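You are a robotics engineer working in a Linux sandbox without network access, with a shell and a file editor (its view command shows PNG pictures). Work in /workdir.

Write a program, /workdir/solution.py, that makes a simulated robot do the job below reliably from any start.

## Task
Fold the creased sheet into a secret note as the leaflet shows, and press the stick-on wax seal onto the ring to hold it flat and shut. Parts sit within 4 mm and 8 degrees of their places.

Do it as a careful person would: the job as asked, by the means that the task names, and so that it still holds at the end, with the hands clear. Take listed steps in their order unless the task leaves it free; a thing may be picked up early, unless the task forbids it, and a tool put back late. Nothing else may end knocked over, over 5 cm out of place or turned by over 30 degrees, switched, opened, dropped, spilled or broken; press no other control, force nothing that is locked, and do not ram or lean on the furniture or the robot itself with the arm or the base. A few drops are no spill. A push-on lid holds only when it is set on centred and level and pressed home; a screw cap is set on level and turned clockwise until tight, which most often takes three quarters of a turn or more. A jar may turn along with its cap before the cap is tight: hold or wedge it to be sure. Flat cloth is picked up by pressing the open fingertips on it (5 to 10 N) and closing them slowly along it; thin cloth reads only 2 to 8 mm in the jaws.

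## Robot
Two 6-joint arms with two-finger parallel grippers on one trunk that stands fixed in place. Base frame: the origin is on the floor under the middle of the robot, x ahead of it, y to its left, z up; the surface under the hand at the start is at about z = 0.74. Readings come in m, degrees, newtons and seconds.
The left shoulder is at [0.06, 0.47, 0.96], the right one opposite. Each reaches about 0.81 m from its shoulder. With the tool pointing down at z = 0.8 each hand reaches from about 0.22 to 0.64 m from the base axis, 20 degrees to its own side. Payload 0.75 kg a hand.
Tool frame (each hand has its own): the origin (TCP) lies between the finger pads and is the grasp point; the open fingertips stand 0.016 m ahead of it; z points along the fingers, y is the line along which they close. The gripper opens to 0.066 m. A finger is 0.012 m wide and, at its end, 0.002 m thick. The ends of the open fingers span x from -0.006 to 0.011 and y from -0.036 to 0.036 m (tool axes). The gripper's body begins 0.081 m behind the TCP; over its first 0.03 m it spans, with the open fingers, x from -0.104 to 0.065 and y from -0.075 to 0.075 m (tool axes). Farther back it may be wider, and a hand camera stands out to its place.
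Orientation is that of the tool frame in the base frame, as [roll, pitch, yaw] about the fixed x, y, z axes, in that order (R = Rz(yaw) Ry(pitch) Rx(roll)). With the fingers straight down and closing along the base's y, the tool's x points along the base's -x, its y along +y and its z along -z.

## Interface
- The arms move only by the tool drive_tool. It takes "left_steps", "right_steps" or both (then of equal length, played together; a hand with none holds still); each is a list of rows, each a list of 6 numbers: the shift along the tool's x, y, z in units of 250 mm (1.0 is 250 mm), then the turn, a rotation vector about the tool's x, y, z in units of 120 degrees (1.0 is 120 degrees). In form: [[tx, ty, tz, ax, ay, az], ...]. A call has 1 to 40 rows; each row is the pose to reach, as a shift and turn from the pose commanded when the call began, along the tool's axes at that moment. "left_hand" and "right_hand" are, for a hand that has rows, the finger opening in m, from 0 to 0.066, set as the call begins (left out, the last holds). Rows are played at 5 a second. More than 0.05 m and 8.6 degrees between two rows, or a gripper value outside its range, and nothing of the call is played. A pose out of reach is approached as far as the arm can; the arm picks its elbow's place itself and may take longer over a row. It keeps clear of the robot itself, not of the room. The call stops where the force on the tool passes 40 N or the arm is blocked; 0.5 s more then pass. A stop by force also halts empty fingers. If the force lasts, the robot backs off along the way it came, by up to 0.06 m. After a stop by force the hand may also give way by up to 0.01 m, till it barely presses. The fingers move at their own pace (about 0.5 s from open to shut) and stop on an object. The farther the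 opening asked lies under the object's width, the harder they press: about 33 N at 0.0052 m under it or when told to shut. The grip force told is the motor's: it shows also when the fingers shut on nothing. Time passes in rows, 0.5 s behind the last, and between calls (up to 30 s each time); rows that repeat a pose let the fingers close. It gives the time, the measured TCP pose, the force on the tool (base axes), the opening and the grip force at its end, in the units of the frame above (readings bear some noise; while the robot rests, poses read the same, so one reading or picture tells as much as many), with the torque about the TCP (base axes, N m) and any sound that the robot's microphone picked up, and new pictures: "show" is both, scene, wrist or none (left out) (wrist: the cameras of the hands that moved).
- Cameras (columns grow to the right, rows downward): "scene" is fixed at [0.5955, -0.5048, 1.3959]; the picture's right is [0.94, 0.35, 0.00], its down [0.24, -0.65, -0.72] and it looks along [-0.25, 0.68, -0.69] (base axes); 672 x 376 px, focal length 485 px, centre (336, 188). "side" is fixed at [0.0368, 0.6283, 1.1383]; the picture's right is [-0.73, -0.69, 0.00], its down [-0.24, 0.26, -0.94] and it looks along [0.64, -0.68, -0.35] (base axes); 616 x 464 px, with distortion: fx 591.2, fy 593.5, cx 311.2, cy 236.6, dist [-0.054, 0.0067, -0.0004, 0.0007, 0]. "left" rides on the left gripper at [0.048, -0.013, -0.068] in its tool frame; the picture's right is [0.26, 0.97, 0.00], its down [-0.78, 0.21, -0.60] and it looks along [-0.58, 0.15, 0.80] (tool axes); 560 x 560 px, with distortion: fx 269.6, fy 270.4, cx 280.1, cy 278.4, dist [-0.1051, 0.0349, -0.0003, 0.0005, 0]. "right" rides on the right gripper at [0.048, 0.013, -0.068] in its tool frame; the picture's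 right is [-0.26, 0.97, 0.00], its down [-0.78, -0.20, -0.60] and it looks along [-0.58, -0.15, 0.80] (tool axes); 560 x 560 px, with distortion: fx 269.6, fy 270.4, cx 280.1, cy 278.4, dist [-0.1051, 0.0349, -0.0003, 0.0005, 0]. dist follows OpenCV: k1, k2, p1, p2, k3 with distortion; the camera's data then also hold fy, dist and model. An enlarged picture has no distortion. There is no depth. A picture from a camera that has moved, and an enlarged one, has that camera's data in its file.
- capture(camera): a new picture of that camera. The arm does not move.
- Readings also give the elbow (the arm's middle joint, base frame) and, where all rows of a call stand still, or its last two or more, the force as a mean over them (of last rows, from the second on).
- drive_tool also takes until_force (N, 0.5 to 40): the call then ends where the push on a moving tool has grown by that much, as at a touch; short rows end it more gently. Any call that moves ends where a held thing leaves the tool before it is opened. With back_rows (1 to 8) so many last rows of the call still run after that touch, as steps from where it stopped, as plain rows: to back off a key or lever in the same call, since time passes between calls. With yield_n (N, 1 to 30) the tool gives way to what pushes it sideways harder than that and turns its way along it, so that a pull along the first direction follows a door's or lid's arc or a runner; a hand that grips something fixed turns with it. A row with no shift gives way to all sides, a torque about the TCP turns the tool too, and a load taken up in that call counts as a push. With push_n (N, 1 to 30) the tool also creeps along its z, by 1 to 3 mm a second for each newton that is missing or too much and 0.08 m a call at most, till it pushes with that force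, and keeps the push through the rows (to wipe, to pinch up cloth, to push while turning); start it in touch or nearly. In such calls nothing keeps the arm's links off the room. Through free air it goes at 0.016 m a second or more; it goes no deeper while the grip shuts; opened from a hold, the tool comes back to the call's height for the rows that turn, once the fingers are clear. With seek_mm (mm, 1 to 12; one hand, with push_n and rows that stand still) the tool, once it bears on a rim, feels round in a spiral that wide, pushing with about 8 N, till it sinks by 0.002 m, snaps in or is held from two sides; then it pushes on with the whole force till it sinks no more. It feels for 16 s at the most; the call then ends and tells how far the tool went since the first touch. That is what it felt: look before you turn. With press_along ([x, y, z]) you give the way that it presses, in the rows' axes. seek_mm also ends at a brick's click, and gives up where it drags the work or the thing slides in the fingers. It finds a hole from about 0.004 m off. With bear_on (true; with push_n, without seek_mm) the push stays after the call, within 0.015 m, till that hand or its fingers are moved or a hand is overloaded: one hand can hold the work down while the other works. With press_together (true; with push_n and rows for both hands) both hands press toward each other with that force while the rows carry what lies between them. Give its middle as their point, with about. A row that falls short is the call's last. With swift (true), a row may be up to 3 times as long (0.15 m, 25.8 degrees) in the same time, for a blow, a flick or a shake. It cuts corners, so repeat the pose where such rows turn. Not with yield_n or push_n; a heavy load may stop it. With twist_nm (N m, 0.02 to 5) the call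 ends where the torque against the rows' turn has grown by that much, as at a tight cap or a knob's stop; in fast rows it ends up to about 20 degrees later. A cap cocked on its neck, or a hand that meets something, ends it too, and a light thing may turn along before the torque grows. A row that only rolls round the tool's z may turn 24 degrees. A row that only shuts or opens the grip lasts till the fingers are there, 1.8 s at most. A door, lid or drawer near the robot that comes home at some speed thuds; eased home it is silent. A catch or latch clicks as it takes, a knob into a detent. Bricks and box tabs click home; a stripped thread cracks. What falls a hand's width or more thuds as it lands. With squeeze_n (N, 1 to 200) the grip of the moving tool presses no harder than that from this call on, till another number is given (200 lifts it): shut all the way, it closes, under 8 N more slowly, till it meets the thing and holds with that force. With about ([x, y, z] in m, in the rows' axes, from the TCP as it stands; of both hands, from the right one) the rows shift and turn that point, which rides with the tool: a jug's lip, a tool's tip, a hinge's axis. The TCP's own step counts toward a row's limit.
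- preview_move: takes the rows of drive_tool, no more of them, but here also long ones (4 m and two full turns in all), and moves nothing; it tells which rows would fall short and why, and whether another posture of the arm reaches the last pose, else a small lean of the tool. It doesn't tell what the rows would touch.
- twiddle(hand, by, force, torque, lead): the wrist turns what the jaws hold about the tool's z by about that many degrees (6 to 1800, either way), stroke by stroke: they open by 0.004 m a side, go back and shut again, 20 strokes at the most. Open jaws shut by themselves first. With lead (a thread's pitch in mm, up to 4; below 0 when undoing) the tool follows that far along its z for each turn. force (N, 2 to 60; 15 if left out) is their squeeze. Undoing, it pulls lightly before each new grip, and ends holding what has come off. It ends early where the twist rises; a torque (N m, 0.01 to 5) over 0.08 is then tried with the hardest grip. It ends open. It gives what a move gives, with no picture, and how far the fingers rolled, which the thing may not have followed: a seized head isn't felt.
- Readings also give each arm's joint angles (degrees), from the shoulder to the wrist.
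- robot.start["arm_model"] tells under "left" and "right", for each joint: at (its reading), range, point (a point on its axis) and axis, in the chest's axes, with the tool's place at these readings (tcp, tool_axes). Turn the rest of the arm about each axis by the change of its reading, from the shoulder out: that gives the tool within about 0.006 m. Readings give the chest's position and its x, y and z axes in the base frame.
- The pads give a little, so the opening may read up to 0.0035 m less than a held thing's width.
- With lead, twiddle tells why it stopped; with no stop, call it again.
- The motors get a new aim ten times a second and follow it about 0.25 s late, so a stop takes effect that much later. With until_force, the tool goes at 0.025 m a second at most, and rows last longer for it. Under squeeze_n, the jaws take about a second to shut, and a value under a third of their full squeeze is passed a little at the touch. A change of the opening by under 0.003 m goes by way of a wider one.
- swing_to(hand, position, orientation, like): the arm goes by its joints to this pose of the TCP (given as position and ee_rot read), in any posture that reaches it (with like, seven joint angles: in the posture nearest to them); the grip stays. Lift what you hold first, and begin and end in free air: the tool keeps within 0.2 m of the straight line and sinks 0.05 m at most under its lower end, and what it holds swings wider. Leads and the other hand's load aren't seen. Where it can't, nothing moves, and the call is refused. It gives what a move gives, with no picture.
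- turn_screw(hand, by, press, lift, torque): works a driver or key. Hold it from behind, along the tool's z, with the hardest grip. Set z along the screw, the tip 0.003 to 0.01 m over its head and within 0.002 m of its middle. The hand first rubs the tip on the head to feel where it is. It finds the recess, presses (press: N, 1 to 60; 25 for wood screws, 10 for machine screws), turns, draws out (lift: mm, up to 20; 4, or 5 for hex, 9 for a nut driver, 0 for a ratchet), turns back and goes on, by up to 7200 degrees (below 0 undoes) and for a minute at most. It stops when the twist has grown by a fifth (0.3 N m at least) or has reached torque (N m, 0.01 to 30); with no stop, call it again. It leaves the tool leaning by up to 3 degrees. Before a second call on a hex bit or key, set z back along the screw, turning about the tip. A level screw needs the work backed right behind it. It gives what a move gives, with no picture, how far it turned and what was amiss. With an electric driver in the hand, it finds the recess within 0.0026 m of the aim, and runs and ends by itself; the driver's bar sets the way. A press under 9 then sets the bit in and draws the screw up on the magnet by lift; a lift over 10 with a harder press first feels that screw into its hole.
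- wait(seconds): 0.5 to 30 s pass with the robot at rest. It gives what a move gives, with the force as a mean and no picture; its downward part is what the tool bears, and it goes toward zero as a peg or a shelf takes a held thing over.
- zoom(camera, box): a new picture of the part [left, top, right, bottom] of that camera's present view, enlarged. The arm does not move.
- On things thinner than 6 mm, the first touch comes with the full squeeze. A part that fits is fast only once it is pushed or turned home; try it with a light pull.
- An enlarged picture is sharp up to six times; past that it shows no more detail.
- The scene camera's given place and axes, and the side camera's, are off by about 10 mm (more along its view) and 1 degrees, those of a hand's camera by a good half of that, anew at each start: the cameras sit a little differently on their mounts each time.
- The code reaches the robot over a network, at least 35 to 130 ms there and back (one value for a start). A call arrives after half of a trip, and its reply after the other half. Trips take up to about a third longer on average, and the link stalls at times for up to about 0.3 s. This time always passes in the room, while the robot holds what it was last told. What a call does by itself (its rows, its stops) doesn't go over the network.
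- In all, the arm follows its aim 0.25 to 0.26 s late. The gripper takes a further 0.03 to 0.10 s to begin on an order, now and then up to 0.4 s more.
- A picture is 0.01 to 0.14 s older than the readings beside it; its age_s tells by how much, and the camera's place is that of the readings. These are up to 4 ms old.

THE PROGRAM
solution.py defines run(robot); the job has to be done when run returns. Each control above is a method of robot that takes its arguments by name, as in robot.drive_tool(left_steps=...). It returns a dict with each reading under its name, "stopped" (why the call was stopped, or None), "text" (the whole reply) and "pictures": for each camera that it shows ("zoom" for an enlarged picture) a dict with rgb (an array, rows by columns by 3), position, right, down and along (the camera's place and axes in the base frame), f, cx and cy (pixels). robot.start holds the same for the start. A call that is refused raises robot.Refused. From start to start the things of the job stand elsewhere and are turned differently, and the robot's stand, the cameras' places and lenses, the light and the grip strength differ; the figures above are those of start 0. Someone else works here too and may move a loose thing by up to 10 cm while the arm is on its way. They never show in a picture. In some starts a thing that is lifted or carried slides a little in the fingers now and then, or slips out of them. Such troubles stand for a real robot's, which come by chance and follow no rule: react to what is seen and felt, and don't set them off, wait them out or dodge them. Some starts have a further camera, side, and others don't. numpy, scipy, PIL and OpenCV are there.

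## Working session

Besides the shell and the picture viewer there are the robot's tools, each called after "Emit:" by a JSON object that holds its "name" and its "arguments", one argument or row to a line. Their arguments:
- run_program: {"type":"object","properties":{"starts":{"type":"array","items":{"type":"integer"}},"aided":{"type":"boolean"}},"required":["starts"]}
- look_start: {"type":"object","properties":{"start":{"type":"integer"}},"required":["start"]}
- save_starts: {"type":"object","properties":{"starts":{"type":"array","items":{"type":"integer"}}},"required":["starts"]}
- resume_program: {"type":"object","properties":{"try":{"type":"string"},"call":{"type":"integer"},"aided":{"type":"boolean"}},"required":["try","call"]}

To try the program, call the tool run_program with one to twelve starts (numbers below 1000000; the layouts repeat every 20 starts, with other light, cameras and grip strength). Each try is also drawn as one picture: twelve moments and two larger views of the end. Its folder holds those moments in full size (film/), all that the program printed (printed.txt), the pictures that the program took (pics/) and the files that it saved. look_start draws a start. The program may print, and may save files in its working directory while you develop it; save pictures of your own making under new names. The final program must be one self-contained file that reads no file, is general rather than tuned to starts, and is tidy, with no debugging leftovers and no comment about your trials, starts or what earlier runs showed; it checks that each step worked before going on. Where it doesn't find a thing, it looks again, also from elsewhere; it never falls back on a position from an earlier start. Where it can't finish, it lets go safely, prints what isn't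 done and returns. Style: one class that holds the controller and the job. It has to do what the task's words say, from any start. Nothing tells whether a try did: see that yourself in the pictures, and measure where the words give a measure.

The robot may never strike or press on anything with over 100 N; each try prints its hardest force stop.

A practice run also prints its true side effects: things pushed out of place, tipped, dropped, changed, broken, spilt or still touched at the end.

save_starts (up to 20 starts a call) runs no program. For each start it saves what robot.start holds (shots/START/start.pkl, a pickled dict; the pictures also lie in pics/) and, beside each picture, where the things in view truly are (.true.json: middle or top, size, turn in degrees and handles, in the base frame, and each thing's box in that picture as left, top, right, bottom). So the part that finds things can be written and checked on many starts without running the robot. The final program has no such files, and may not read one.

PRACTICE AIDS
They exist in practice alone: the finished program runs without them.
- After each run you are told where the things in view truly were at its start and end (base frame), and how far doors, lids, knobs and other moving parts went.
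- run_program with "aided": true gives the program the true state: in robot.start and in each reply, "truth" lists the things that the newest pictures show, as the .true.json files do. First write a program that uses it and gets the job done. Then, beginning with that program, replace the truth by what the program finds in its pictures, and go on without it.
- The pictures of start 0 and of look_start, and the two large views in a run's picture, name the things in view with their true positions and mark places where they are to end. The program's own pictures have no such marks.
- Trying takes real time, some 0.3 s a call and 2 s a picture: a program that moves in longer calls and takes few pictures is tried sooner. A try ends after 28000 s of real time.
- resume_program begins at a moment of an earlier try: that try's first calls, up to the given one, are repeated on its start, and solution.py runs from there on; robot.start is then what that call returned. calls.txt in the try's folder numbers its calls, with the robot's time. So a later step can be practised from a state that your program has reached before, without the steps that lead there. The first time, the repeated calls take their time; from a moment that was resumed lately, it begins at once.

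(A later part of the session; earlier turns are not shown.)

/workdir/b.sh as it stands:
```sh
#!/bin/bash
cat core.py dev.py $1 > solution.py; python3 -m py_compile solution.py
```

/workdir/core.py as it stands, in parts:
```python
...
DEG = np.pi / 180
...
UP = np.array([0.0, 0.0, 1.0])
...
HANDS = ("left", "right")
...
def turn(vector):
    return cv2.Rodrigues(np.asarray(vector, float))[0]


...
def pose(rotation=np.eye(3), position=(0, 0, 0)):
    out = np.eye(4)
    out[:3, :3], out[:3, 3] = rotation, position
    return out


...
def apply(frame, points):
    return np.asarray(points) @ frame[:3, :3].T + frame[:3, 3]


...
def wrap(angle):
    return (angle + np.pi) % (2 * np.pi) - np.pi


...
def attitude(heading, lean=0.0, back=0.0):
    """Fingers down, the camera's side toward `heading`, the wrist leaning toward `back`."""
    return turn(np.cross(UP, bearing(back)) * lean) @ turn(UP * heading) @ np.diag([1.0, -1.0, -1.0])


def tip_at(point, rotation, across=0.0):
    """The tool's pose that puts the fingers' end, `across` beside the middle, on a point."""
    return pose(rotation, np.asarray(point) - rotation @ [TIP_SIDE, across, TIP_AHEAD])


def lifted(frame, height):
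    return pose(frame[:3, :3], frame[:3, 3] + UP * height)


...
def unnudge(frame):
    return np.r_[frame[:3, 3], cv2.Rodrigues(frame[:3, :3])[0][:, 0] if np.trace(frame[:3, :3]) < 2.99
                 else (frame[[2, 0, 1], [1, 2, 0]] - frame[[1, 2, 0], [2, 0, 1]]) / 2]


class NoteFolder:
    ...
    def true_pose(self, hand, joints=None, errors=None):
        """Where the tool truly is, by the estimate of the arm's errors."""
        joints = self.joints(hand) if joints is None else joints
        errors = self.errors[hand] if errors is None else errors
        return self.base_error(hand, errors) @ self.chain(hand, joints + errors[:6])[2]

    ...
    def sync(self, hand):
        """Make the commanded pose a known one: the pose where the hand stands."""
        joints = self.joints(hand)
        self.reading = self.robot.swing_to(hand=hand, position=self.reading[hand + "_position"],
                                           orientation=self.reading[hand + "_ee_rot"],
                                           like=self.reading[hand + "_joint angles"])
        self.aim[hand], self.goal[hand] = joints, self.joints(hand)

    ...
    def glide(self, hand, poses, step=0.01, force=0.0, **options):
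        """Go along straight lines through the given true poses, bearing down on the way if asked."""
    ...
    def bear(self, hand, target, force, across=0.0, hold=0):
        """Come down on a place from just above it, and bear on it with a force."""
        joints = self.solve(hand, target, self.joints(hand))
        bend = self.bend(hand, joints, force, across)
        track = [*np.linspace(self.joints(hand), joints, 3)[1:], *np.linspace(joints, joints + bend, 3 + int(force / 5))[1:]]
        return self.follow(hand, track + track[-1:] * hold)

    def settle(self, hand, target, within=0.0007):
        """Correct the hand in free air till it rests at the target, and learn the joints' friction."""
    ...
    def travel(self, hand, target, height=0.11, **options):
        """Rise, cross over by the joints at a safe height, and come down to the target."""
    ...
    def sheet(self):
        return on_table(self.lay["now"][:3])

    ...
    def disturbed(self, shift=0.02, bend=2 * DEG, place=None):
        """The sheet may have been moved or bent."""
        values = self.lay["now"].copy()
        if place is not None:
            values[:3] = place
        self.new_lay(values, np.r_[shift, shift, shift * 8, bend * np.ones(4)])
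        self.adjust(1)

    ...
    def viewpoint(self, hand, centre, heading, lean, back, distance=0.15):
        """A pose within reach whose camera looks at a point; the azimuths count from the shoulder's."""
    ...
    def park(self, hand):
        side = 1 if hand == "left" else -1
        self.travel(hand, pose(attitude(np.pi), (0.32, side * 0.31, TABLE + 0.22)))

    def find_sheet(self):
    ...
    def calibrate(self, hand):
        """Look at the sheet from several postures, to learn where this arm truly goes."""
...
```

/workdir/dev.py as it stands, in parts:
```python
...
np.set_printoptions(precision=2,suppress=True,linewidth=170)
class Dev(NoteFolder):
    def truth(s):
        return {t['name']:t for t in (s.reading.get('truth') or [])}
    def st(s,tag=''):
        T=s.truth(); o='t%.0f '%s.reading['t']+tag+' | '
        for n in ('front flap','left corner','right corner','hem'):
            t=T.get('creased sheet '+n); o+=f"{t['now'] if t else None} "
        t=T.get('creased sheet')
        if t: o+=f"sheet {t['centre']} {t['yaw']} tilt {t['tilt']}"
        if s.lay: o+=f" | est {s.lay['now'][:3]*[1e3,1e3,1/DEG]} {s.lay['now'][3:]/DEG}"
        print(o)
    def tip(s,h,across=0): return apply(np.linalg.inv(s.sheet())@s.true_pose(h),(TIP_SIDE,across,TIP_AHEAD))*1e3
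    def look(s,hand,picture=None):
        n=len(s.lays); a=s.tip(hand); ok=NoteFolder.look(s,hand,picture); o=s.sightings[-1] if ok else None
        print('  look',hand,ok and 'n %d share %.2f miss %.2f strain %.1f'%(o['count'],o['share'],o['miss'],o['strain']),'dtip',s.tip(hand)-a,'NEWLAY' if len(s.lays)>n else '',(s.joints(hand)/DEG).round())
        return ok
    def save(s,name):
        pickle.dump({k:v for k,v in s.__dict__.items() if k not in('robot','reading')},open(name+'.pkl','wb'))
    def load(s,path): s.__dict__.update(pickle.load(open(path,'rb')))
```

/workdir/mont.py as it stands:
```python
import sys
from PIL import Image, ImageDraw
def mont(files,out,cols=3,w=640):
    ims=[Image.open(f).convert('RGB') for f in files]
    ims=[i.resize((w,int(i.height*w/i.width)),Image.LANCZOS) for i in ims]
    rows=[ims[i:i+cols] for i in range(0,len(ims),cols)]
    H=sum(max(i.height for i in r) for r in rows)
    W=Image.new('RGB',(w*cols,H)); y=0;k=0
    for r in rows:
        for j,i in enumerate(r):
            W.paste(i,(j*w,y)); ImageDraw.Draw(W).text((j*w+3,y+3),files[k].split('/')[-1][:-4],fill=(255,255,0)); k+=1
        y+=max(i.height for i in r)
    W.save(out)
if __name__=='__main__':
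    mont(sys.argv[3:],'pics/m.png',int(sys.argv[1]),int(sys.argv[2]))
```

Emit:
{"name": "run_program", "arguments": {
  "starts": [9,12],
  "aided": true
}}

```text
start 9: the program ran to its end; ended at 114 s after 64 calls; force stops 0; side effects: none; picture: runs/015_start9/film.png
truly, at the start (base frame, m): creased sheet middle [0.424, 0.106, 0.74], turned -24.0 degrees; stick-on wax seal middle [0.434, -0.175, 0.787], turned -71.0 degrees; creased sheet left corner middle [0.279, 0.069, 0.751], turned to -16.0 degrees (shut -180.0, open 0.0); creased sheet front flap middle [0.392, 0.036, 0.75], turned to 17.8 degrees (shut 180.0, open 0.0); creased sheet hem middle [0.453, 0.171, 0.749], turned to 19.9 degrees (shut 180.0, open 0.0); seal holder middle [0.464, -0.165, 0.762], turned -71.0 degrees; grooved post middle [0.365, -0.365, 0.785], turned 0.0 degrees; creased sheet right corner middle [0.492, -0.027, 0.751], turned to -16.0 degrees (shut -180.0, open 0.0); grooved post middle [0.43, -0.365, 0.785], turned 180.0 degrees; grooved post middle [0.365, -0.43, 0.785], turned -90.0 degrees; grooved post middle [0.43, -0.43, 0.785], turned -90.0 degrees
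truly, at the end (base frame, m): creased sheet middle [0.421, 0.103, 0.74], turned -26.0 degrees; stick-on wax seal middle [0.434, -0.175, 0.787], turned -71.0 degrees; grooved post middle [0.365, -0.365, 0.785], turned 0.0 degrees; grooved post middle [0.43, -0.365, 0.785], turned 180.0 degrees; grooved post middle [0.365, -0.43, 0.785], turned -90.0 degrees; grooved post middle [0.43, -0.43, 0.785], turned -90.0 degrees; seal holder middle [0.464, -0.165, 0.762], turned -71.0 degrees; creased sheet hem middle [0.452, 0.168, 0.749], turned to 19.7 degrees (shut 180.0, open 0.0); post box roof middle [0.56, -0.395, 0.765], turned -90.0 degrees; creased sheet left corner middle [0.275, 0.071, 0.75], turned to -16.0 degrees (shut -180.0, open 0.0); creased sheet front flap middle [0.388, 0.035, 0.749], turned to 16.5 degrees (shut 180.0, open 0.0); post box base middle [0.485, -0.57, 0.75], turned -90.0 degrees; creased sheet right corner middle [0.486, -0.032, 0.75], turned to -16.0 degrees (shut -180.0, open 0.0)
truly, parts that move: creased sheet left corner turns from -180 (shut) to 0 (open) degrees: -16 at the start, -16 to -16 on the way, -16 at the end; creased sheet front flap turns from 180 (shut) to 0 (open) degrees: 17.8 at the start, 16 to 17.8 on the way, 16.5 at the end; creased sheet hem turns from 180 (shut) to 0 (open) degrees: 19.9 at the start, 19.7 to 19.9 on the way, 19.7 at the end; creased sheet right corner turns from -180 (shut) to 0 (open) degrees: -16 at the start, -16 to -16 on the way, -16 at the end
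e [ 0.11  0.35 -0.01  0.23  0.21 -0.09] tau [-0.48 -1.04 -0.58 -0.12  0.1  -0.01]
3 [-33.44   0.1   -0.75] [34.56 -0.11 -0.77] [3.6, -3.3, 9.7] e [ 0.11  0.25 -0.19 -0.32  0.17  0.09] tau [-0.11 -5.51 -3.72  0.02 -0.48 -0.02]
6 [-33.23   0.45  -0.69] [34.77  0.61 -0.72] [-1.4, 2.5, 7.9] e [-0.07 -0.16 -0.25 -0.05 -0.01 -0.52] tau [-0.35 -3.69 -1.18 -0.22  0.38 -0.06]
10 [-33.99   0.28  -0.86] [34.    0.67 -1.01] [0.9, -0.3, 14.7] e [-0.23 -0.59 -0.49 -0.31 -0.26 -0.12] tau [-0.19 -8.14 -4.4  -0.2  -0.54 -0.02]
15 [-34.57  -0.05  -0.88] [33.43  0.11 -1.03] [1.1, -0.9, 19.3] e [-0.12 -1.2  -0.73 -0.53 -0.28  0.41] tau [ -0.11 -10.31  -5.45  -0.14  -0.34   0.04]
20 [-35.   -0.1  -0.9] [33.   -0.06 -1.16] [2.3, -1.6, 22.7] e [-0.15 -1.78 -1.   -0.49 -0.27  0.2 ] tau [ -0.28 -12.72  -7.18  -0.39  -0.98   0.03]
t65 down | 17.6 -16.0 -16.0 19.9 sheet [0.423, 0.106, 0.74] -24.0 tilt 0 | est [419.15  98.86 -24.96] [17.89 16.21 16.38 19.85]
t67 drag | 17.1 -16.0 -16.0 19.8 sheet [0.418, 0.106, 0.74] -25.0 tilt 0 | est [419.15  98.86 -24.96] [17.89 16.21 16.38 19.85]
[406.87 101.8  755.15] [8.3, -8.7, -1.3]
t69 drag | 16.5 -16.0 -16.0 19.8 sheet [0.423, 0.107, 0.74] -25.0 tilt 0 | est [419.15  98.86 -24.96] [17.89 16.21 16.38 19.85]
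[393.66 101.6  755.55] [6.8, -9.0, -1.1]
t72 drag | 16.0 -16.0 -16.0 19.8 sheet [0.423, 0.107, 0.74] -25.0 tilt 0 | est [419.15  98.86 -24.96] [17.89 16.21 16.38 19.85]
[384.31 105.19 755.16] [7.8, -8.8, -1.3]
t74 drag | 16.5 -16.0 -16.0 19.7 sheet [0.421, 0.104, 0.74] -26.0 tilt 0 | est [419.15  98.86 -24.96] [17.89 16.21 16.38 19.85]
[373.72 111.72 755.44] [6.6, -4.6, -0.4]
  look left False dtip [0. 0. 0.]  [48. 31. 78. -2. 71. 48.]
t80 after | 16.5 -16.0 -16.0 19.7 sheet [0.421, 0.103, 0.74] -26.0 tilt 0 | est [ 370.  110. -180.] [17.89 16.21 16.38 19.85]
  look right n 129 share 0.89 miss 0.18 strain 156.8 dtip [23.09 12.58  7.28] NEWLAY [ 72.  43.  62. -24.  64. 129.]
  look right False dtip [0. 0. 0.]  [54. 41. 60.  4. 76. 49.]
  look right False dtip [0. 0. 0.]  [ 39.  46.  64.  40.  56. -11.]
  look right False dtip [0. 0. 0.]  [ 47.  42.  61.  22.  65. -53.]
  look right False dtip [0. 0. 0.]  [  48.   35.   81.   31.   41. -133.]
  look right False dtip [0. 0. 0.]  [63. 41. 62. -8. 65. -8.]
t109 cal | 16.5 -16.0 -16.0 19.7 sheet [0.421, 0.103, 0.74] -26.0 tilt 0 | est [ 411.56   65.79 -211.06] [14.35 12.22 16.38 14.06]
[ 0.48 -0.13  0.3  -1.25  1.   -0.72 -0.16  0.06  0.4  -0.05 -0.42  0.29  1.79 -0.48  0.13  1.28 -0.02  0.28]

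start 12: the program ran to its end; ended at 109 s after 62 calls; force stops 0; side effects: none; picture: runs/015_start12/film.png
truly, at the start (base frame, m): creased sheet middle [0.467, 0.042, 0.74], turned -92.0 degrees; stick-on wax seal middle [0.343, -0.218, 0.787], turned -90.0 degrees; seal holder middle [0.375, -0.217, 0.762], turned -90.0 degrees; creased sheet left corner middle [0.379, 0.163, 0.751], turned to -16.0 degrees (shut -180.0, open 0.0); creased sheet front flap middle [0.391, 0.045, 0.75], turned to 17.9 degrees (shut 180.0, open 0.0); grooved post middle [0.38, -0.415, 0.785], turned -180.0 degrees; grooved post middle [0.315, -0.415, 0.785], turned 0.0 degrees; creased sheet right corner middle [0.37, -0.072, 0.751], turned to -16.0 degrees (shut -180.0, open 0.0); creased sheet hem middle [0.539, 0.039, 0.749], turned to 20.0 degrees (shut 180.0, open 0.0); grooved post middle [0.38, -0.48, 0.785], turned -90.0 degrees; grooved post middle [0.315, -0.48, 0.785], turned -90.0 degrees; post box roof middle [0.51, -0.445, 0.765], turned -90.0 degrees; leaflet middle [0.706, 0.005, 0.873], turned -89.0 degrees
truly, at the end (base frame, m): creased sheet middle [0.405, 0.083, 0.74], turned -104.0 degrees; stick-on wax seal middle [0.343, -0.218, 0.787], turned -90.0 degrees; grooved post middle [0.315, -0.415, 0.785], turned 0.0 degrees; grooved post middle [0.38, -0.415, 0.785], turned -180.0 degrees; seal holder middle [0.375, -0.217, 0.762], turned -90.0 degrees; grooved post middle [0.315, -0.48, 0.785], turned -90.0 degrees; creased sheet left corner middle [0.342, 0.22, 0.743], turned to -6.7 degrees (shut -180.0, open 0.0); grooved post middle [0.38, -0.48, 0.785], turned -90.0 degrees; creased sheet front flap middle [0.33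, 0.102, 0.743], turned to 5.5 degrees (shut 180.0, open 0.0); post box roof middle [0.51, -0.445, 0.765], turned -90.0 degrees; creased sheet hem middle [0.474, 0.066, 0.749], turned to 19.7 degrees (shut 180.0, open 0.0); creased sheet right corner middle [0.285, -0.008, 0.743], turned to -6.7 degrees (shut -180.0, open 0.0); post box base middle [0.435, -0.62, 0.75], turned -90.0 degrees
truly, parts that move: creased sheet left corner turns from -180 (shut) to 0 (open) degrees: -16 at the start, -16 to 0 on the way, -6.7 at the end; creased sheet front flap turns from 180 (shut) to 0 (open) degrees: 17.9 at the start, -0 to 17.9 on the way, 5.5 at the end; creased sheet right corner turns from -180 (shut) to 0 (open) degrees: -16 at the start, -16 to -0 on the way, -6.7 at the end; creased sheet hem turns from 180 (shut) to 0 (open) degrees: 20 at the start, 19.4 to 20 on the way, 19.7 at the end
 -1: array([0.  , 0.02, 0.01, 0.  , 0.01, 0.  ])}
0 [-34.11   0.91   0.01] [33.89  0.8   0.06] [1.2, -0.1, 2.7] e [-0.2   0.26  0.36  0.04 -0.   -0.31] tau [-0.45 -1.62 -0.86 -0.04 -0.01 -0.02]
3 [-34.05  -0.61  -0.87] [33.95 -0.49 -0.83] [9.3, -9.2, 7.8] e [-0.2   0.03 -0.01  0.02 -0.35 -0.17] tau [-0.17 -7.31 -5.7   0.07 -2.62 -0.05]
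6 [-34.02  -0.92  -0.5 ] [33.98 -1.04 -0.83] [-12.2, 11.3, 14.9] e [-0.11  0.   -0.98  0.15  0.99 -0.26] tau [ 0.67 -5.7  -0.31  0.44  3.1  -0.07]
10 [-33.27   0.52  -1.04] [34.73  0.41 -0.87] [7.1, -9.5, 16.0] e [ 0.13 -0.76 -0.71  0.17  0.15 -0.31] tau [  0.87 -11.47  -7.32   0.13  -1.91  -0.02]
15 [-35.26  -1.1   -0.92] [32.74 -1.1  -1.  ] [-10.0, 11.3, 21.0] e [ 0.08 -1.96  0.05  0.21 -0.03 -0.28] tau [-0.32 -9.93 -2.75  0.4   2.46 -0.03]
20 [-34.84  -0.17  -1.04] [33.16 -0.03 -0.88] [-2.5, 2.6, 26.9] e [ 0.06 -2.75 -0.01  0.15 -0.51 -0.18] tau [  0.   -15.19  -6.9    0.09   0.75  -0.  ]
t62 down | 17.9 -16.0 -16.0 20.0 sheet [0.469, 0.04, 0.74] -92.0 tilt 0 | est [466.96  39.12 267.54] [17.82 15.89 16.16 20.01]
t64 drag | 17.3 -16.0 -16.0 19.9 sheet [0.46, 0.049, 0.74] -93.0 tilt 0 | est [466.96  39.12 267.54] [17.82 15.89 16.16 20.01]
[443.08  55.91 755.28] [11.5, -12.2, -0.9]
t66 drag | 0.2 -0.3 -0.3 19.4 sheet [0.447, 0.059, 0.74] -95.0 tilt 0 | est [466.96  39.12 267.54] [17.82 15.89 16.16 20.01]
[420.33  72.31 755.33] [9.7, -10.1, -0.7]
t67 drag | 0.1 -0.3 -0.3 19.4 sheet [0.429, 0.068, 0.74] -99.0 tilt 0 | est [466.96  39.12 267.54] [17.82 15.89 16.16 20.01]
[394.67  90.3  755.04] [9.0, -8.2, -1.5]
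t69 drag | -0.0 0.0 -0.0 19.7 sheet [0.406, 0.083, 0.74] -104.0 tilt 0 | est [466.96  39.12 267.54] [17.82 15.89 16.16 20.01]
[368.93 108.7  754.87] [7.2, -7.2, -2.4]
  look left False dtip [0. 0. 0.]  [48. 30. 78. -0. 72. 47.]
t74 after | 5.5 -6.7 -6.7 19.7 sheet [0.405, 0.083, 0.74] -104.0 tilt 0 | est [370. 110. 180.] [17.82 15.89 16.16 20.01]
  look right False dtip [0. 0. 0.]  [ 72.  43.  62. -24.  64. 129.]
  look right False dtip [0. 0. 0.]  [60. 40. 63.  0. 78. 48.]
  look right False dtip [0. 0. 0.]  [ 46.  47.  61.  36.  59. -11.]
  look right False dtip [0. 0. 0.]  [ 53.  42.  61.  18.  68. -55.]
  look right False dtip [0. 0. 0.]  [  54.   37.   77.   26.   45. -133.]
  look right False dtip [0. 0. 0.]  [ 69.  41.  61. -12.  68. -10.]
t104 cal | 5.5 -6.7 -6.7 19.7 sheet [0.405, 0.083, 0.74] -104.0 tilt 0 | est [370. 110. 180.] [17.82 15.89 16.16 20.01]
[0. 0. 0. 0. 0. 0. 0. 0. 0. 0. 0. 0. 0. 0. 0. 0. 0. 0.]
```

```bash
cd /workdir; head -24 runs/015_start9/printed.txt | cut -c1-200; python3 mont.py 2 672 $(ls runs/015_start9/film/* | sed -n 7,8p) $(ls runs/015_start12/film/* | sed -n 7,8p); sed -n 38,50p runs/015_start9/calls.txt | cut -c1-200
```

```text
  look left n 174 share 0.98 miss 0.06 strain 0.7 dtip [ 2.94  8.63 -0.08]  [43. 29. 64.  0. 87. 13.]
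t8 found | 17.8 -16.0 -16.0 19.9 sheet [0.424, 0.106, 0.74] -24.0 tilt 0 | est [419.77  99.67 -25.11] [17.8  16.   16.22 19.81]
  look left n 120 share 1.00 miss 0.07 strain 0.8 dtip [-0.01  0.56 -0.31]  [ 59.  22.  99. -31.  51. 140.]
  look left n 136 share 1.00 miss 0.05 strain 0.9 dtip [-0.12  0.98 -0.25]  [44. 39. 63. -2. 78. 48.]
  look left n 151 share 0.97 miss 0.05 strain 0.2 dtip [0.28 0.31 0.28]  [ 25.  24. 102.  43.  48. -30.]
  look left n 162 share 0.96 miss 0.06 strain 0.9 dtip [0.07 0.11 0.02]  [ 36.  27.  88.  18.  57. -60.]
  look left n 125 share 0.95 miss 0.07 strain 1.0 dtip [0.09 0.24 0.06]  [  35.   15.  115.   35.   32. -150.]
  look left n 143 share 0.99 miss 0.05 strain 1.0 dtip [-0.    0.08 -0.02]  [ 54.  28.  84. -15.  58.  -6.]
t34 cal | 17.8 -16.0 -16.0 19.9 sheet [0.424, 0.106, 0.74] -24.0 tilt 0 | est [419.15  98.86 -24.96] [17.89 16.21 16.38 19.85]
[-0.01  0.1   0.15  0.78 -0.14  0.11  0.    0.    0.2   0.05 -0.18  0.    1.48 -1.18  2.4   0.58  1.   -0.59]
arrive [-1.13 -0.51  5.04]
settle 0.0010732775115492592 5.800000000000004 [-0.22 -0.23  7.04] {1: array([-0.  , -0.01, -0.  , -0.01, -0.  , -0.  ]), -1: array([0.  , 0.02, 0.  , 0.  , 0.  , 0.01])}
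0 [-32.65  -0.51   1.35] [35.35 -0.25  1.55] [1.2, 0.1, 2.2] e [ 0.11  0.35 -0.01  0.23  0.21 -0.09] tau [-0.48 -1.04 -0.58 -0.12  0.1  -0.01]
3 [-33.44   0.1   -0.75] [34.56 -0.11 -0.77] [3.6, -3.3, 9.7] e [ 0.11  0.25 -0.19 -0.32  0.17  0.09] tau [-0.11 -5.51 -3.72  0.02 -0.48 -0.02]
6 [-33.23   0.45  -0.69] [34.77  0.61 -0.72] [-1.4, 2.5, 7.9] e [-0.07 -0.16 -0.25 -0.05 -0.01 -0.52] tau [-0.35 -3.69 -1.18 -0.22  0.38 -0.06]
10 [-33.99   0.28  -0.86] [34.    0.67 -1.01] [0.9, -0.3, 14.7] e [-0.23 -0.59 -0.49 -0.31 -0.26 -0.12] tau [-0.19 -8.14 -4.4  -0.2  -0.54 -0.02]
15 [-34.57  -0.05  -0.88] [33.43  0.11 -1.03] [1.1, -0.9, 19.3] e [-0.12 -1.2  -0.73 -0.53 -0.28  0.41] tau [ -0.11 -10.31  -5.45  -0.14  -0.34   0.04]
20 [-35.   -0.1  -0.9] [33.   -0.06 -1.16] [2.3, -1.6, 22.7] e [-0.15 -1.78 -1.   -0.49 -0.27  0.2 ] tau [ -0.28 -12.72  -7.18  -0.39  -0.98   0.03]
t65 down | 17.6 -16.0 -16.0 19.9 sheet [0.423, 0.106, 0.74] -24.0 tilt 0 | est [419.15  98.86 -24.96] [17.89 16.21 16.38 19.85]
t67 drag | 17.1 -16.0 -16.0 19.8 sheet [0.418, 0.106, 0.74] -25.0 tilt 0 | est [419.15  98.86 -24.96] [17.89 16.21 16.38 19.85]
[406.87 101.8  755.15] [8.3, -8.7, -1.3]
t69 drag | 16.5 -16.0 -16.0 19.8 sheet [0.423, 0.107, 0.74] -25.0 tilt 0 | est [419.15  98.86 -24.96] [17.89 16.21 16.38 19.85]
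[393.66 101.6  755.55] [6.8, -9.0, -1.1]
t72 drag | 16.0 -16.0 -16.0 19.8 sheet [0.423, 0.107, 0.74] -25.0 tilt 0 | est [419.15  98.86 -24.96] [17.89 16.21 16.38 19.85]
38 61.2 s drive_tool
39 62.1 s drive_tool
40 63.1 s drive_tool
41 64.7 s drive_tool
42 67.0 s drive_tool
43 69.4 s drive_tool
44 71.8 s drive_tool
45 74.1 s drive_tool
46 75.3 s drive_tool
47 79.5 s drive_tool
48 79.6 s capture
49 83.5 s drive_tool
50 88.1 s drive_tool
```

View /workdir/pics/m.png

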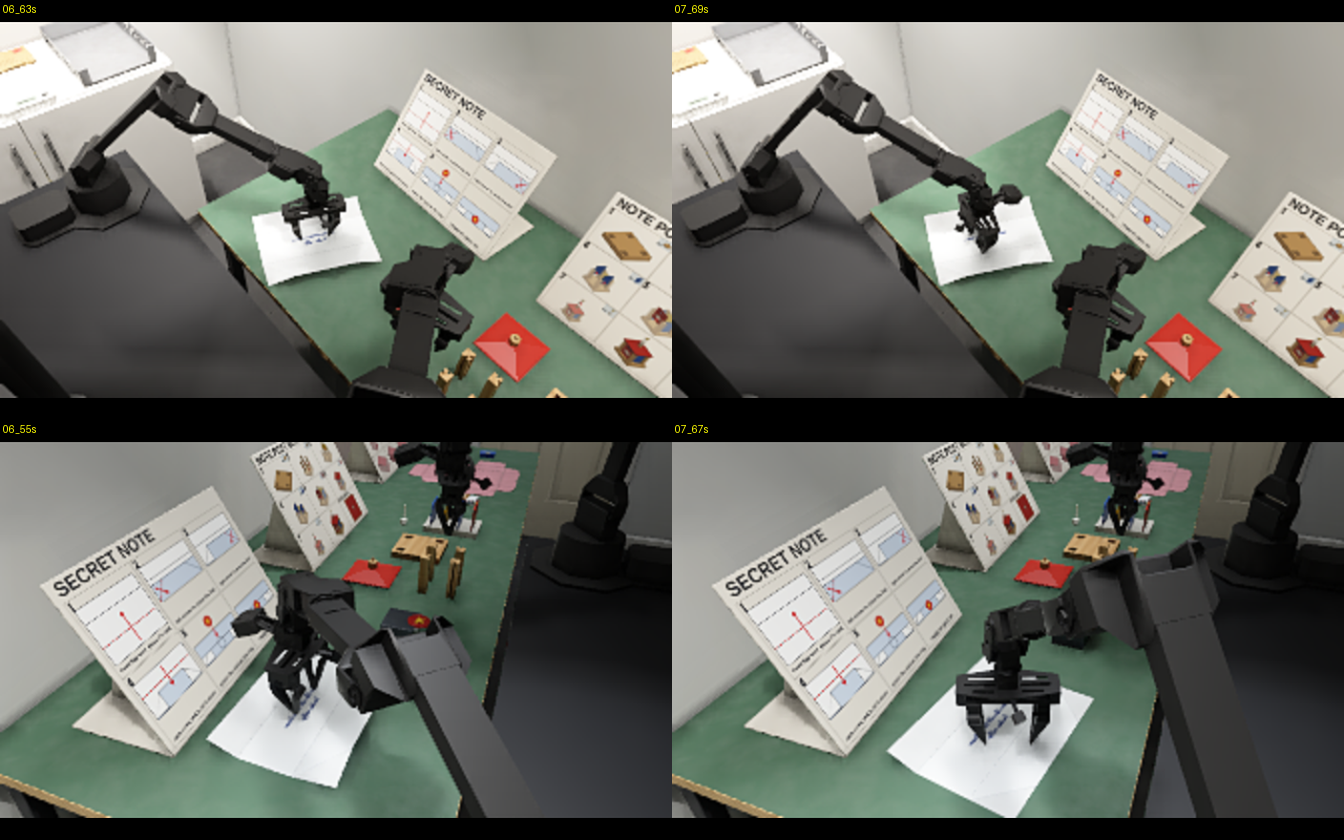

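```bash
cd /workdir; cat >> dev.py <<'E'
    def mark(s,name):
        s.save(name); print('MARK',name,s.reading['t'])
import builtins
_log=open('log.txt','w')
def print(*a): builtins.print(*a,file=_log,flush=True)
E
cat > ex1.py <<'E'
def run(robot):
    f=Dev(robot)
    for h in HANDS: f.sync(h)
    f.park('right'); f.find_sheet(); f.calibrate('left'); f.st('cal'); f.park('left'); f.calibrate('right'); f.park('right'); f.mark('cal')
    h='left'
    def drag(at,head,move,F):
        yaw=f.lay['now'][2]
        hd=min([yaw+head,yaw+head+np.pi],key=lambda a:abs(wrap(a+move[2]/2-128*DEG)))
        T=tip_at(apply(f.sheet(),at),attitude(hd)); rel=np.linalg.inv(f.sheet())@T
        f.travel(h,lifted(T,0.006)); f.settle(h,lifted(T,0.006),0.0015); f.bear(h,T,F); f.st(f'down {at} {move} {F}')
        c=apply(f.sheet(),at)
        G=pose(position=c+[move[0],move[1],0])@pose(turn(UP*move[2]))@pose(position=-c)
        f.glide(h,[G@T],force=F,step=0.008); f.st('dragged'); S=G@f.sheet(); print('want',S[:2,3]*1e3,np.arctan2(S[1,0],S[0,0])/DEG)
        f.glide(h,[lifted(G@T,0.02)]); f.disturbed(0.03); f.travel(h,f.viewpoint(h,f.sheet()[:3,3],50,0,0)); f.look(h); f.st('after')
    drag((0,0,0),np.pi/2,(-0.04,0.0,0),6)
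    drag((0,0,0),np.pi/2,(0.0,0.04,0),12)
    s=np.sign(f.sheet()[:2,0]@[-1,1])
    drag((s*0.132,0,0),0,(0,0,-25*DEG),6)
    drag((s*0.132,0,0),0,(0,0,25*DEG),12)
E
./b.sh ex1.py
```

```text
(no output)
```

Emit:
{"name": "run_program", "arguments": {
  "starts": [9],
  "aided": true
}}

```text
start 9: the program ran to its end; ended at 133 s after 67 calls; force stops 0; side effects: none; picture: runs/016_start9/film.png
truly, at the start (base frame, m): creased sheet middle [0.424, 0.106, 0.74], turned -24.0 degrees; stick-on wax seal middle [0.434, -0.175, 0.787], turned -71.0 degrees; creased sheet left corner middle [0.279, 0.069, 0.751], turned to -16.0 degrees (shut -180.0, open 0.0); creased sheet front flap middle [0.392, 0.036, 0.75], turned to 17.8 degrees (shut 180.0, open 0.0); creased sheet hem middle [0.453, 0.171, 0.749], turned to 19.9 degrees (shut 180.0, open 0.0); seal holder middle [0.464, -0.165, 0.762], turned -71.0 degrees; grooved post middle [0.365, -0.365, 0.785], turned 0.0 degrees; creased sheet right corner middle [0.492, -0.027, 0.751], turned to -16.0 degrees (shut -180.0, open 0.0); grooved post middle [0.43, -0.365, 0.785], turned 180.0 degrees; grooved post middle [0.365, -0.43, 0.785], turned -90.0 degrees; grooved post middle [0.43, -0.43, 0.785], turned -90.0 degrees
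truly, at the end (base frame, m): creased sheet middle [0.388, 0.134, 0.74], turned -25.0 degrees; stick-on wax seal middle [0.434, -0.175, 0.787], turned -71.0 degrees; creased sheet front flap middle [0.356, 0.066, 0.749], turned to 17.1 degrees (shut 180.0, open 0.0); creased sheet hem middle [0.419, 0.199, 0.749], turned to 19.2 degrees (shut 180.0, open 0.0); creased sheet right corner middle [0.455, 0.001, 0.75], turned to -16.3 degrees (shut -180.0, open 0.0); grooved post middle [0.365, -0.365, 0.785], turned 0.0 degrees; grooved post middle [0.43, -0.365, 0.785], turned 180.0 degrees; creased sheet left corner middle [0.243, 0.1, 0.75], turned to -16.1 degrees (shut -180.0, open 0.0); grooved post middle [0.365, -0.43, 0.785], turned -90.0 degrees; grooved post middle [0.43, -0.43, 0.785], turned -90.0 degrees; seal holder middle [0.464, -0.165, 0.762], turned -71.0 degrees; post box roof middle [0.56, -0.395, 0.765], turned -90.0 degrees; post box base middle [0.485, -0.57, 0.75], turned -90.0 degrees; leaflet middle [0.804, -0.007, 0.873], turned -94.0 degrees
truly, parts that move: creased sheet left corner turns from -180 (shut) to 0 (open) degrees: -16 at the start, -16.1 to -16 on the way, -16.1 at the end; creased sheet front flap turns from 180 (shut) to 0 (open) degrees: 17.8 at the start, 17 to 17.8 on the way, 17.1 at the end; creased sheet hem turns from 180 (shut) to 0 (open) degrees: 19.9 at the start, 19.2 to 20 on the way, 19.2 at the end; creased sheet right corner turns from -180 (shut) to 0 (open) degrees: -16 at the start, -16.3 to -16 on the way, -16.3 at the end
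```

```bash
cd /workdir; cat > lg.sh <<'E'
#!/bin/bash
n=$(ls -d runs/* | tail -1 | cut -c6-8); for d in runs/${n}_*; do echo "== $d"; cat $d/log.txt | tail -${1:-100} | cut -c1-${2:-190}; done
E
chmod +x lg.sh; ./lg.sh 30
```

```text
== runs/016_start9
  look left n 123 share 0.94 miss 0.07 strain 0.8 dtip [0.12 0.27 0.06]  [  35.   14.  115.   35.   32. -150.]
  look left n 143 share 0.97 miss 0.05 strain 0.8 dtip [-0.01  0.06 -0.04]  [ 54.  28.  84. -15.  58.  -6.]
t34 cal | 17.8 -16.0 -16.0 19.9 sheet [0.424, 0.106, 0.74] -24.0 tilt 0 | est [418.8   99.26 -24.95] [17.9  16.27 16.42 19.85]
  look right n 154 share 0.97 miss 0.05 strain 2.6 dtip [-5.72  1.73  4.86]  [ 68.  43.  61. -24.  64. 129.]
  look right n 113 share 0.93 miss 0.08 strain 1.8 dtip [-1.   -1.88 -1.29]  [54. 41. 60.  5. 78. 51.]
  look right n 174 share 0.99 miss 0.06 strain 2.0 dtip [ 0.95 -1.47 -0.28]  [40. 46. 62. 40. 59. -6.]
  look right n 206 share 0.98 miss 0.09 strain 1.9 dtip [ 0.26 -0.19 -0.15]  [ 47.  41.  61.  23.  67. -49.]
  look right n 127 share 0.97 miss 0.06 strain 2.6 dtip [ 0.12 -0.    0.03]  [  48.   41.   70.   29.   48. -125.]
  look right n 197 share 0.96 miss 0.08 strain 1.0 dtip [0.11 0.01 0.06]  [63. 41. 61. -7. 68. -4.]
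MARK cal 68.0
t75 down (0, 0, 0) (-0.04, 0.0, 0) 6 | 17.8 -16.0 -16.0 19.9 sheet [0.424, 0.106, 0.74] -24.0 tilt 0 | est [423.23 100.78 -24.48] [17.81 16.28 16.33 20.  ]
t77 dragged | 17.0 -16.1 -16.0 19.4 sheet [0.397, 0.109, 0.74] -24.0 tilt 0 | est [423.23 100.78 -24.48] [17.81 16.28 16.33 20.  ]
want [383.23 100.78] -24.479511173286596
  look left n 131 share 0.98 miss 0.04 strain 0.3 dtip [25.52  8.1   0.05]  [44. 40. 62. -2. 78. 48.]
t84 after | 17.0 -16.1 -16.0 19.4 sheet [0.397, 0.109, 0.74] -24.0 tilt 0 | est [397.16 103.76 -24.34] [17.3  16.28 16.56 19.37]
t92 down (0, 0, 0) (0.0, 0.04, 0) 12 | 17.0 -16.1 -16.0 19.4 sheet [0.397, 0.109, 0.74] -24.0 tilt 0 | est [397.16 103.76 -24.34] [17.3  16.28 16.56 19.37]
t94 dragged | 17.0 -16.1 -16.0 19.4 sheet [0.392, 0.137, 0.74] -24.0 tilt 0 | est [397.16 103.76 -24.34] [17.3  16.28 16.56 19.37]
want [397.16 143.76] -24.341269665680358
  look left n 135 share 0.99 miss 0.04 strain 0.2 dtip [ 16.87 -25.46  -0.02]  [46. 35. 70. -2. 75. 48.]
t101 after | 17.0 -16.1 -16.0 19.4 sheet [0.392, 0.139, 0.74] -24.0 tilt 0 | est [392.65 133.13 -24.66] [17.42 16.28 16.61 19.13]
t111 down (np.float64(-0.132), 0, 0) (0, 0, -0.4363323129985824) 6 | 17.0 -16.1 -16.0 19.4 sheet [0.392, 0.139, 0.74] -24.0 tilt 0 | est [392.65 133.13 -24.66] [17.42 16.28 16.61 19.13]
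t113 dragged | 17.2 -16.1 -16.2 20.0 sheet [0.39, 0.119, 0.74] -31.0 tilt 0 | est [392.65 133.13 -24.66] [17.42 16.28 16.61 19.13]
want [358.14  87.6 ] -49.66043200961077
  look left n 110 share 0.98 miss 0.07 strain 383.4 dtip [-12.72  19.21   0.03] NEWLAY [44. 30. 80. -2. 70. 48.]
t118 after | 17.2 -16.1 -16.2 20.0 sheet [0.39, 0.119, 0.74] -31.0 tilt 0 | est [393.41 112.49 -31.27] [17.52 16.28 15.93 20.21]
t125 down (np.float64(-0.132), 0, 0) (0, 0, 0.4363323129985824) 12 | 17.2 -16.1 -16.2 20.0 sheet [0.39, 0.119, 0.74] -31.0 tilt 0 | est [393.41 112.49 -31.27] [17.52 16.28 15.93 20.21]
t127 dragged | 17.1 -16.1 -16.3 19.2 sheet [0.389, 0.134, 0.74] -25.0 tilt 0 | est [393.41 112.49 -31.27] [17.52 16.28 15.93 20.21]
want [411.8  166.59] -6.27390614781704
  look left n 89 share 0.90 miss 0.08 strain 451.0 dtip [ 14.88 -13.61  -0.03] NEWLAY [46. 33. 74. -2. 73. 48.]
t132 after | 17.1 -16.1 -16.3 19.2 sheet [0.388, 0.134, 0.74] -25.0 tilt 0 | est [386.2  129.12 -25.35] [17.63 16.28 16.08 20.12]
```

```bash
cd /workdir; grep -n " 68.0 \| 68.1 \| 67.9 " runs/016_start9/calls.txt; cat > ex1.py <<'E'
def run(robot):
    f=Dev(pickle.load(open('/workdir/shots/9/start.pkl','rb')),robot); f.load('/workdir/runs/016_start9/cal.pkl')
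    h='left'
    def drag(at,head,move,F,step):
        yaw=f.lay['now'][2]
        hd=min([yaw+head,yaw+head+np.pi],key=lambda a:abs(wrap(a+move[2]/2-128*DEG)))
        T=tip_at(apply(f.sheet(),at),attitude(hd)); S0=f.sheet()
        f.travel(h,lifted(T,0.006)); f.bear(h,T,F); H0=f.true_pose(h); Fz=f.reading['left_contact_force']
        c=apply(f.sheet(),at)
        G=pose(position=c+[move[0],move[1],0])@pose(turn(UP*move[2]))@pose(position=-c)
        f.glide(h,[G@T],force=F,step=step); H=f.true_pose(h)@np.linalg.inv(H0); z=f.tip(h)[2]; F1=f.reading['left_contact_force']
        f.glide(h,[lifted(f.true_pose(h),0.03)]); f.disturbed(0.05); f.travel(h,f.viewpoint(h,f.sheet()[:3,3],50,0,0)); NoteFolder.look(f,h); M=f.sheet()@np.linalg.inv(S0)
        print(at,np.array(move)*[1e3,1e3,1/DEG],F,step,'hand',(apply(H,c)-c)[:2]*1e3,'%.1f'%(unnudge(H)[5]/DEG),'sheet',(apply(M,c)-c)[:2]*1e3,'%.1f'%(unnudge(M)[5]/DEG),'z %.1f'%z,Fz,F1)
    drag((0,0,0),np.pi/2,(-0.05,0.0,0),4,0.03)
    drag((0,0,0),np.pi/2,(0.05,0.0,0),4,0.004)
    drag((0,0,0),np.pi/2,(-0.05,0.0,0),12,0.004)
    drag((0,0,0),np.pi/2,(0.05,0.0,0),12,0.03)
    drag((-0.133,0,0),0,(0,0,25*DEG),4,0.03)
    drag((-0.133,0,0),0,(0,0,-25*DEG),4,0.003)
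    drag((-0.133,0,0),0,(0,0.06,0),4,0.01)
    drag((-0.10,0,0),0,(0,0,120*DEG),4,0.03)
    f.st()
E
python3 - <<'E'
s=open('/workdir/dev.py').read()
s=s.replace("class Dev(NoteFolder):\n","""class Dev(NoteFolder):
    def __init__(s,robot,real=None):
        if real is None: return NoteFolder.__init__(s,robot)
        class R: start=robot
        NoteFolder.__init__(s,R); s.robot=real; s.reading=real.start
""")
open('/workdir/dev.py','w').write(s)
E
./b.sh ex1.py
```

```text
35:35 68.0 s drive_tool
```

Emit:
{"name": "resume_program", "arguments": {
  "try": "016_start9",
  "call": 35,
  "aided": true
}}

```text
start 9: the program ran to its end; ended at 198 s after 59 calls; force stops 1, the hardest at 40 N; side effects: none; picture: runs/017_start9/film.png
truly, at the start (base frame, m): creased sheet middle [0.424, 0.106, 0.74], turned -24.0 degrees; stick-on wax seal middle [0.434, -0.175, 0.787], turned -71.0 degrees; creased sheet left corner middle [0.279, 0.069, 0.751], turned to -16.0 degrees (shut -180.0, open 0.0); creased sheet front flap middle [0.392, 0.036, 0.75], turned to 17.8 degrees (shut 180.0, open 0.0); creased sheet hem middle [0.453, 0.171, 0.749], turned to 19.9 degrees (shut 180.0, open 0.0); seal holder middle [0.464, -0.165, 0.762], turned -71.0 degrees; grooved post middle [0.365, -0.365, 0.785], turned 0.0 degrees; creased sheet right corner middle [0.492, -0.027, 0.751], turned to -16.0 degrees (shut -180.0, open 0.0); grooved post middle [0.43, -0.365, 0.785], turned 180.0 degrees; grooved post middle [0.365, -0.43, 0.785], turned -90.0 degrees; grooved post middle [0.43, -0.43, 0.785], turned -90.0 degrees
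truly, at the end (base frame, m): creased sheet middle [0.41, 0.1, 0.74], turned -24.0 degrees; stick-on wax seal middle [0.434, -0.175, 0.787], turned -71.0 degrees; creased sheet hem middle [0.439, 0.165, 0.749], turned to 20.0 degrees (shut 180.0, open 0.0); creased sheet front flap middle [0.379, 0.031, 0.75], turned to 18.5 degrees (shut 180.0, open 0.0); grooved post middle [0.365, -0.365, 0.785], turned 0.0 degrees; creased sheet right corner middle [0.479, -0.032, 0.751], turned to -16.1 degrees (shut -180.0, open 0.0); grooved post middle [0.43, -0.365, 0.785], turned 180.0 degrees; grooved post middle [0.365, -0.43, 0.785], turned -90.0 degrees; creased sheet left corner middle [0.265, 0.063, 0.751], turned to -16.3 degrees (shut -180.0, open 0.0); grooved post middle [0.43, -0.43, 0.785], turned -90.0 degrees; seal holder middle [0.464, -0.165, 0.762], turned -71.0 degrees; post box roof middle [0.56, -0.395, 0.765], turned -90.0 degrees; post box base middle [0.485, -0.57, 0.75], turned -90.0 degrees; leaflet middle [0.804, -0.007, 0.873], turned -94.0 degrees
truly, parts that move: creased sheet left corner turns from -180 (shut) to 0 (open) degrees: -16 at the start, -16.3 to -16 on the way, -16.3 at the end; creased sheet front flap turns from 180 (shut) to 0 (open) degrees: 17.8 at the start, 16.9 to 18.7 on the way, 18.5 at the end; creased sheet hem turns from 180 (shut) to 0 (open) degrees: 19.9 at the start, 19.6 to 20.1 on the way, 20 at the end; creased sheet right corner turns from -180 (shut) to 0 (open) degrees: -16 at the start, -16.3 to -16 on the way, -16.1 at the end
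```

```bash
cd /workdir; ./lg.sh 30
```

```text
== runs/017_start9
(0, 0, 0) [-50.   0.   0.] 4 0.03 hand [-49.14   0.77] 0.5 sheet [-27.84  -0.44] 0.2 z -0.6 [5.0, -5.3, 12.1] [7.1, -8.2, -0.7]
(0, 0, 0) [50.  0.  0.] 4 0.004 hand [44.37 -3.46] -0.7 sheet [38.37 -4.05] -0.3 z -0.5 [1.0, -0.2, 10.0] [-9.6, 7.1, 6.7]
(0, 0, 0) [-50.   0.   0.] 12 0.004 hand [-42.72   8.5 ] 0.4 sheet [-39.36   6.95] 0.3 z -0.4 [7.3, -6.3, 18.4] [10.0, -6.0, 5.6]
STOP left stopped in row 2 (left hand): the force on the tool passed its limit at 40 N (the readings are from after the stop); the commanded pose is now the measured one ition: [-0.0002, 0.0
chest axes: [[1.0, 0.0, 0.0001], [0.0, 1.0, 0.0], [-0.0001, 0.0, 1.0]]
stops so far: 1, the hardest at 40 N
stopped in row 2 (left hand): the force on the tool passed its limit at 40 N (the readings are from after the stop); the commanded pose is now the measured one
(0, 0, 0) [50.  0.  0.] 12 0.03 hand [16.19 -8.85] -0.1 sheet [14.73 -7.87] 0.0 z -0.4 [1.3, -0.3, 17.9] [8.3, -8.2, 1.4]
(-0.133, 0, 0) [ 0.  0. 25.] 4 0.03 hand [ 1.66 -1.02] 25.4 sheet [-0.03 -0.11] 0.0 z 4.5 [1.2, -1.9, 3.6] [-3.8, 4.9, 3.5]
(-0.133, 0, 0) [  0.   0. -25.] 4 0.003 hand [ 3.55 -1.51] -24.6 sheet [ 0.38 -0.08] -0.0 z 5.2 [1.7, -1.8, 3.7] [-0.8, 1.3, 2.1]
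(-0.133, 0, 0) [ 0. 60.  0.] 4 0.01 hand [ 0.77 58.72] -0.4 sheet [-0.16 -0.04] 0.1 z 5.4 [0.9, -1.9, 2.8] [3.8, -6.3, -4.7]
(-0.1, 0, 0) [  0.   0. 120.] 4 0.03 hand [-2.04  1.68] 120.1 sheet [0.08 0.1 ] -0.1 z 3.1 [-0.1, -0.7, 3.9] [0.4, -0.1, 2.9]
t198  | 18.5 -16.3 -16.1 20.0 sheet [0.41, 0.1, 0.74] -24.0 tilt 0 | est [409.42  95.25 -24.21] [18.82 16.28 16.71 19.87]
```

```bash
cd /workdir; python3 - <<'E'
s=open('ex1.py').read()
a=s.index("    drag((0,0,0),np.pi/2,(-0.05,0.0,0),4,0.03)")
s=s[:a]+'''    drag((-0.133,0,0),0,(0,0,25*DEG),6,0.002)
    drag((-0.133,0,0),0,(0,0,-25*DEG),12,0.002)
    drag((-0.133,0,0),0,(0,0.05,0),6,0.004)
    drag((-0.10,0,0),0,(0,0,60*DEG),6,0.004)
    drag((0,0,0),np.pi/2,(0,0,20*DEG),10,0.002)
    f.st()
'''
open('ex1.py','w').write(s)
E
./b.sh ex1.py
```

```text
(no output)
```

Emit:
{"name": "resume_program", "arguments": {
  "try": "016_start9",
  "call": 35
}}

```text
start 9: the program ran to its end; ended at 163 s after 38 calls; force stops 0; side effects: none; picture: runs/018_start9/film.png
truly, at the start (base frame, m): creased sheet middle [0.424, 0.106, 0.74], turned -24.0 degrees; stick-on wax seal middle [0.434, -0.175, 0.787], turned -71.0 degrees; creased sheet left corner middle [0.279, 0.069, 0.751], turned to -16.0 degrees (shut -180.0, open 0.0); creased sheet front flap middle [0.392, 0.036, 0.75], turned to 17.8 degrees (shut 180.0, open 0.0); creased sheet hem middle [0.453, 0.171, 0.749], turned to 19.9 degrees (shut 180.0, open 0.0); seal holder middle [0.464, -0.165, 0.762], turned -71.0 degrees; grooved post middle [0.365, -0.365, 0.785], turned 0.0 degrees; creased sheet right corner middle [0.492, -0.027, 0.751], turned to -16.0 degrees (shut -180.0, open 0.0); grooved post middle [0.43, -0.365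, 0.785], turned 180.0 degrees; grooved post middle [0.365, -0.43, 0.785], turned -90.0 degrees; grooved post middle [0.43, -0.43, 0.785], turned -90.0 degrees
truly, at the end (base frame, m): creased sheet middle [0.405, 0.148, 0.74], turned -19.0 degrees; stick-on wax seal middle [0.434, -0.175, 0.787], turned -71.0 degrees; creased sheet hem middle [0.428, 0.216, 0.749], turned to 18.8 degrees (shut 180.0, open 0.0); creased sheet front flap middle [0.38, 0.076, 0.749], turned to 17.2 degrees (shut 180.0, open 0.0); grooved post middle [0.365, -0.365, 0.785], turned 0.0 degrees; creased sheet right corner middle [0.486, 0.022, 0.75], turned to -16.4 degrees (shut -180.0, open 0.0); grooved post middle [0.43, -0.365, 0.785], turned 180.0 degrees; creased sheet left corner middle [0.264, 0.098, 0.75], turned to -16.1 degrees (shut -180.0, open 0.0); grooved post middle [0.365, -0.43, 0.785], turned -90.0 degrees; grooved post middle [0.43, -0.43, 0.785], turned -90.0 degrees; seal holder middle [0.464, -0.165, 0.762], turned -71.0 degrees; post box roof middle [0.56, -0.395, 0.765], turned -90.0 degrees; post box base middle [0.485, -0.57, 0.75], turned -90.0 degrees; leaflet middle [0.804, -0.007, 0.873], turned -94.0 degrees
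truly, parts that move: creased sheet left corner turns from -180 (shut) to 0 (open) degrees: -16 at the start, -16.1 to -16 on the way, -16.1 at the end; creased sheet front flap turns from 180 (shut) to 0 (open) degrees: 17.8 at the start, 17.2 to 17.9 on the way, 17.2 at the end; creased sheet hem turns from 180 (shut) to 0 (open) degrees: 19.9 at the start, 18.7 to 20.7 on the way, 18.8 at the end; creased sheet right corner turns from -180 (shut) to 0 (open) degrees: -16 at the start, -16.4 to -16 on the way, -16.4 at the end
```

```bash
cd /workdir; ./lg.sh 30
```

```text
== runs/018_start9
(-0.133, 0, 0) [ 0.  0. 25.] 6 0.002 hand [ 1.48 -0.44] 24.9 sheet [-1.2   1.49] 7.0 z 1.4 [0.3, -1.2, 18.3] [0.4, -1.1, -2.3]
(-0.133, 0, 0) [  0.   0. -25.] 12 0.002 hand [-4.34  1.63] -23.1 sheet [12.97 -6.06] -4.1 z -0.7 [1.8, 0.1, 17.6] [-7.7, 7.3, 21.4]
(-0.133, 0, 0) [ 0. 50.  0.] 6 0.004 hand [-1.09 47.03] -0.4 sheet [-8.23 41.9 ] -1.1 z 0.0 [-1.9, 1.9, 14.0] [3.8, -7.7, -0.1]
(-0.1, 0, 0) [ 0.  0. 60.] 6 0.004 hand [1.41 3.55] 60.5 sheet [-26.13  -5.33] 3.4 z -0.0 [-0.4, 0.4, 15.5] [3.5, -3.2, -1.7]
(0, 0, 0) [ 0.  0. 20.] 10 0.002 hand [ 0.3  -0.22] 17.1 sheet [0.1  0.01] 0.2 z -0.5 [1.1, -1.6, 18.8] [-4.3, 5.5, 13.8]
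t163  | None None None None  | est [404.57 142.26 -19.02] [17.17 16.28 16.51 18.78]
```

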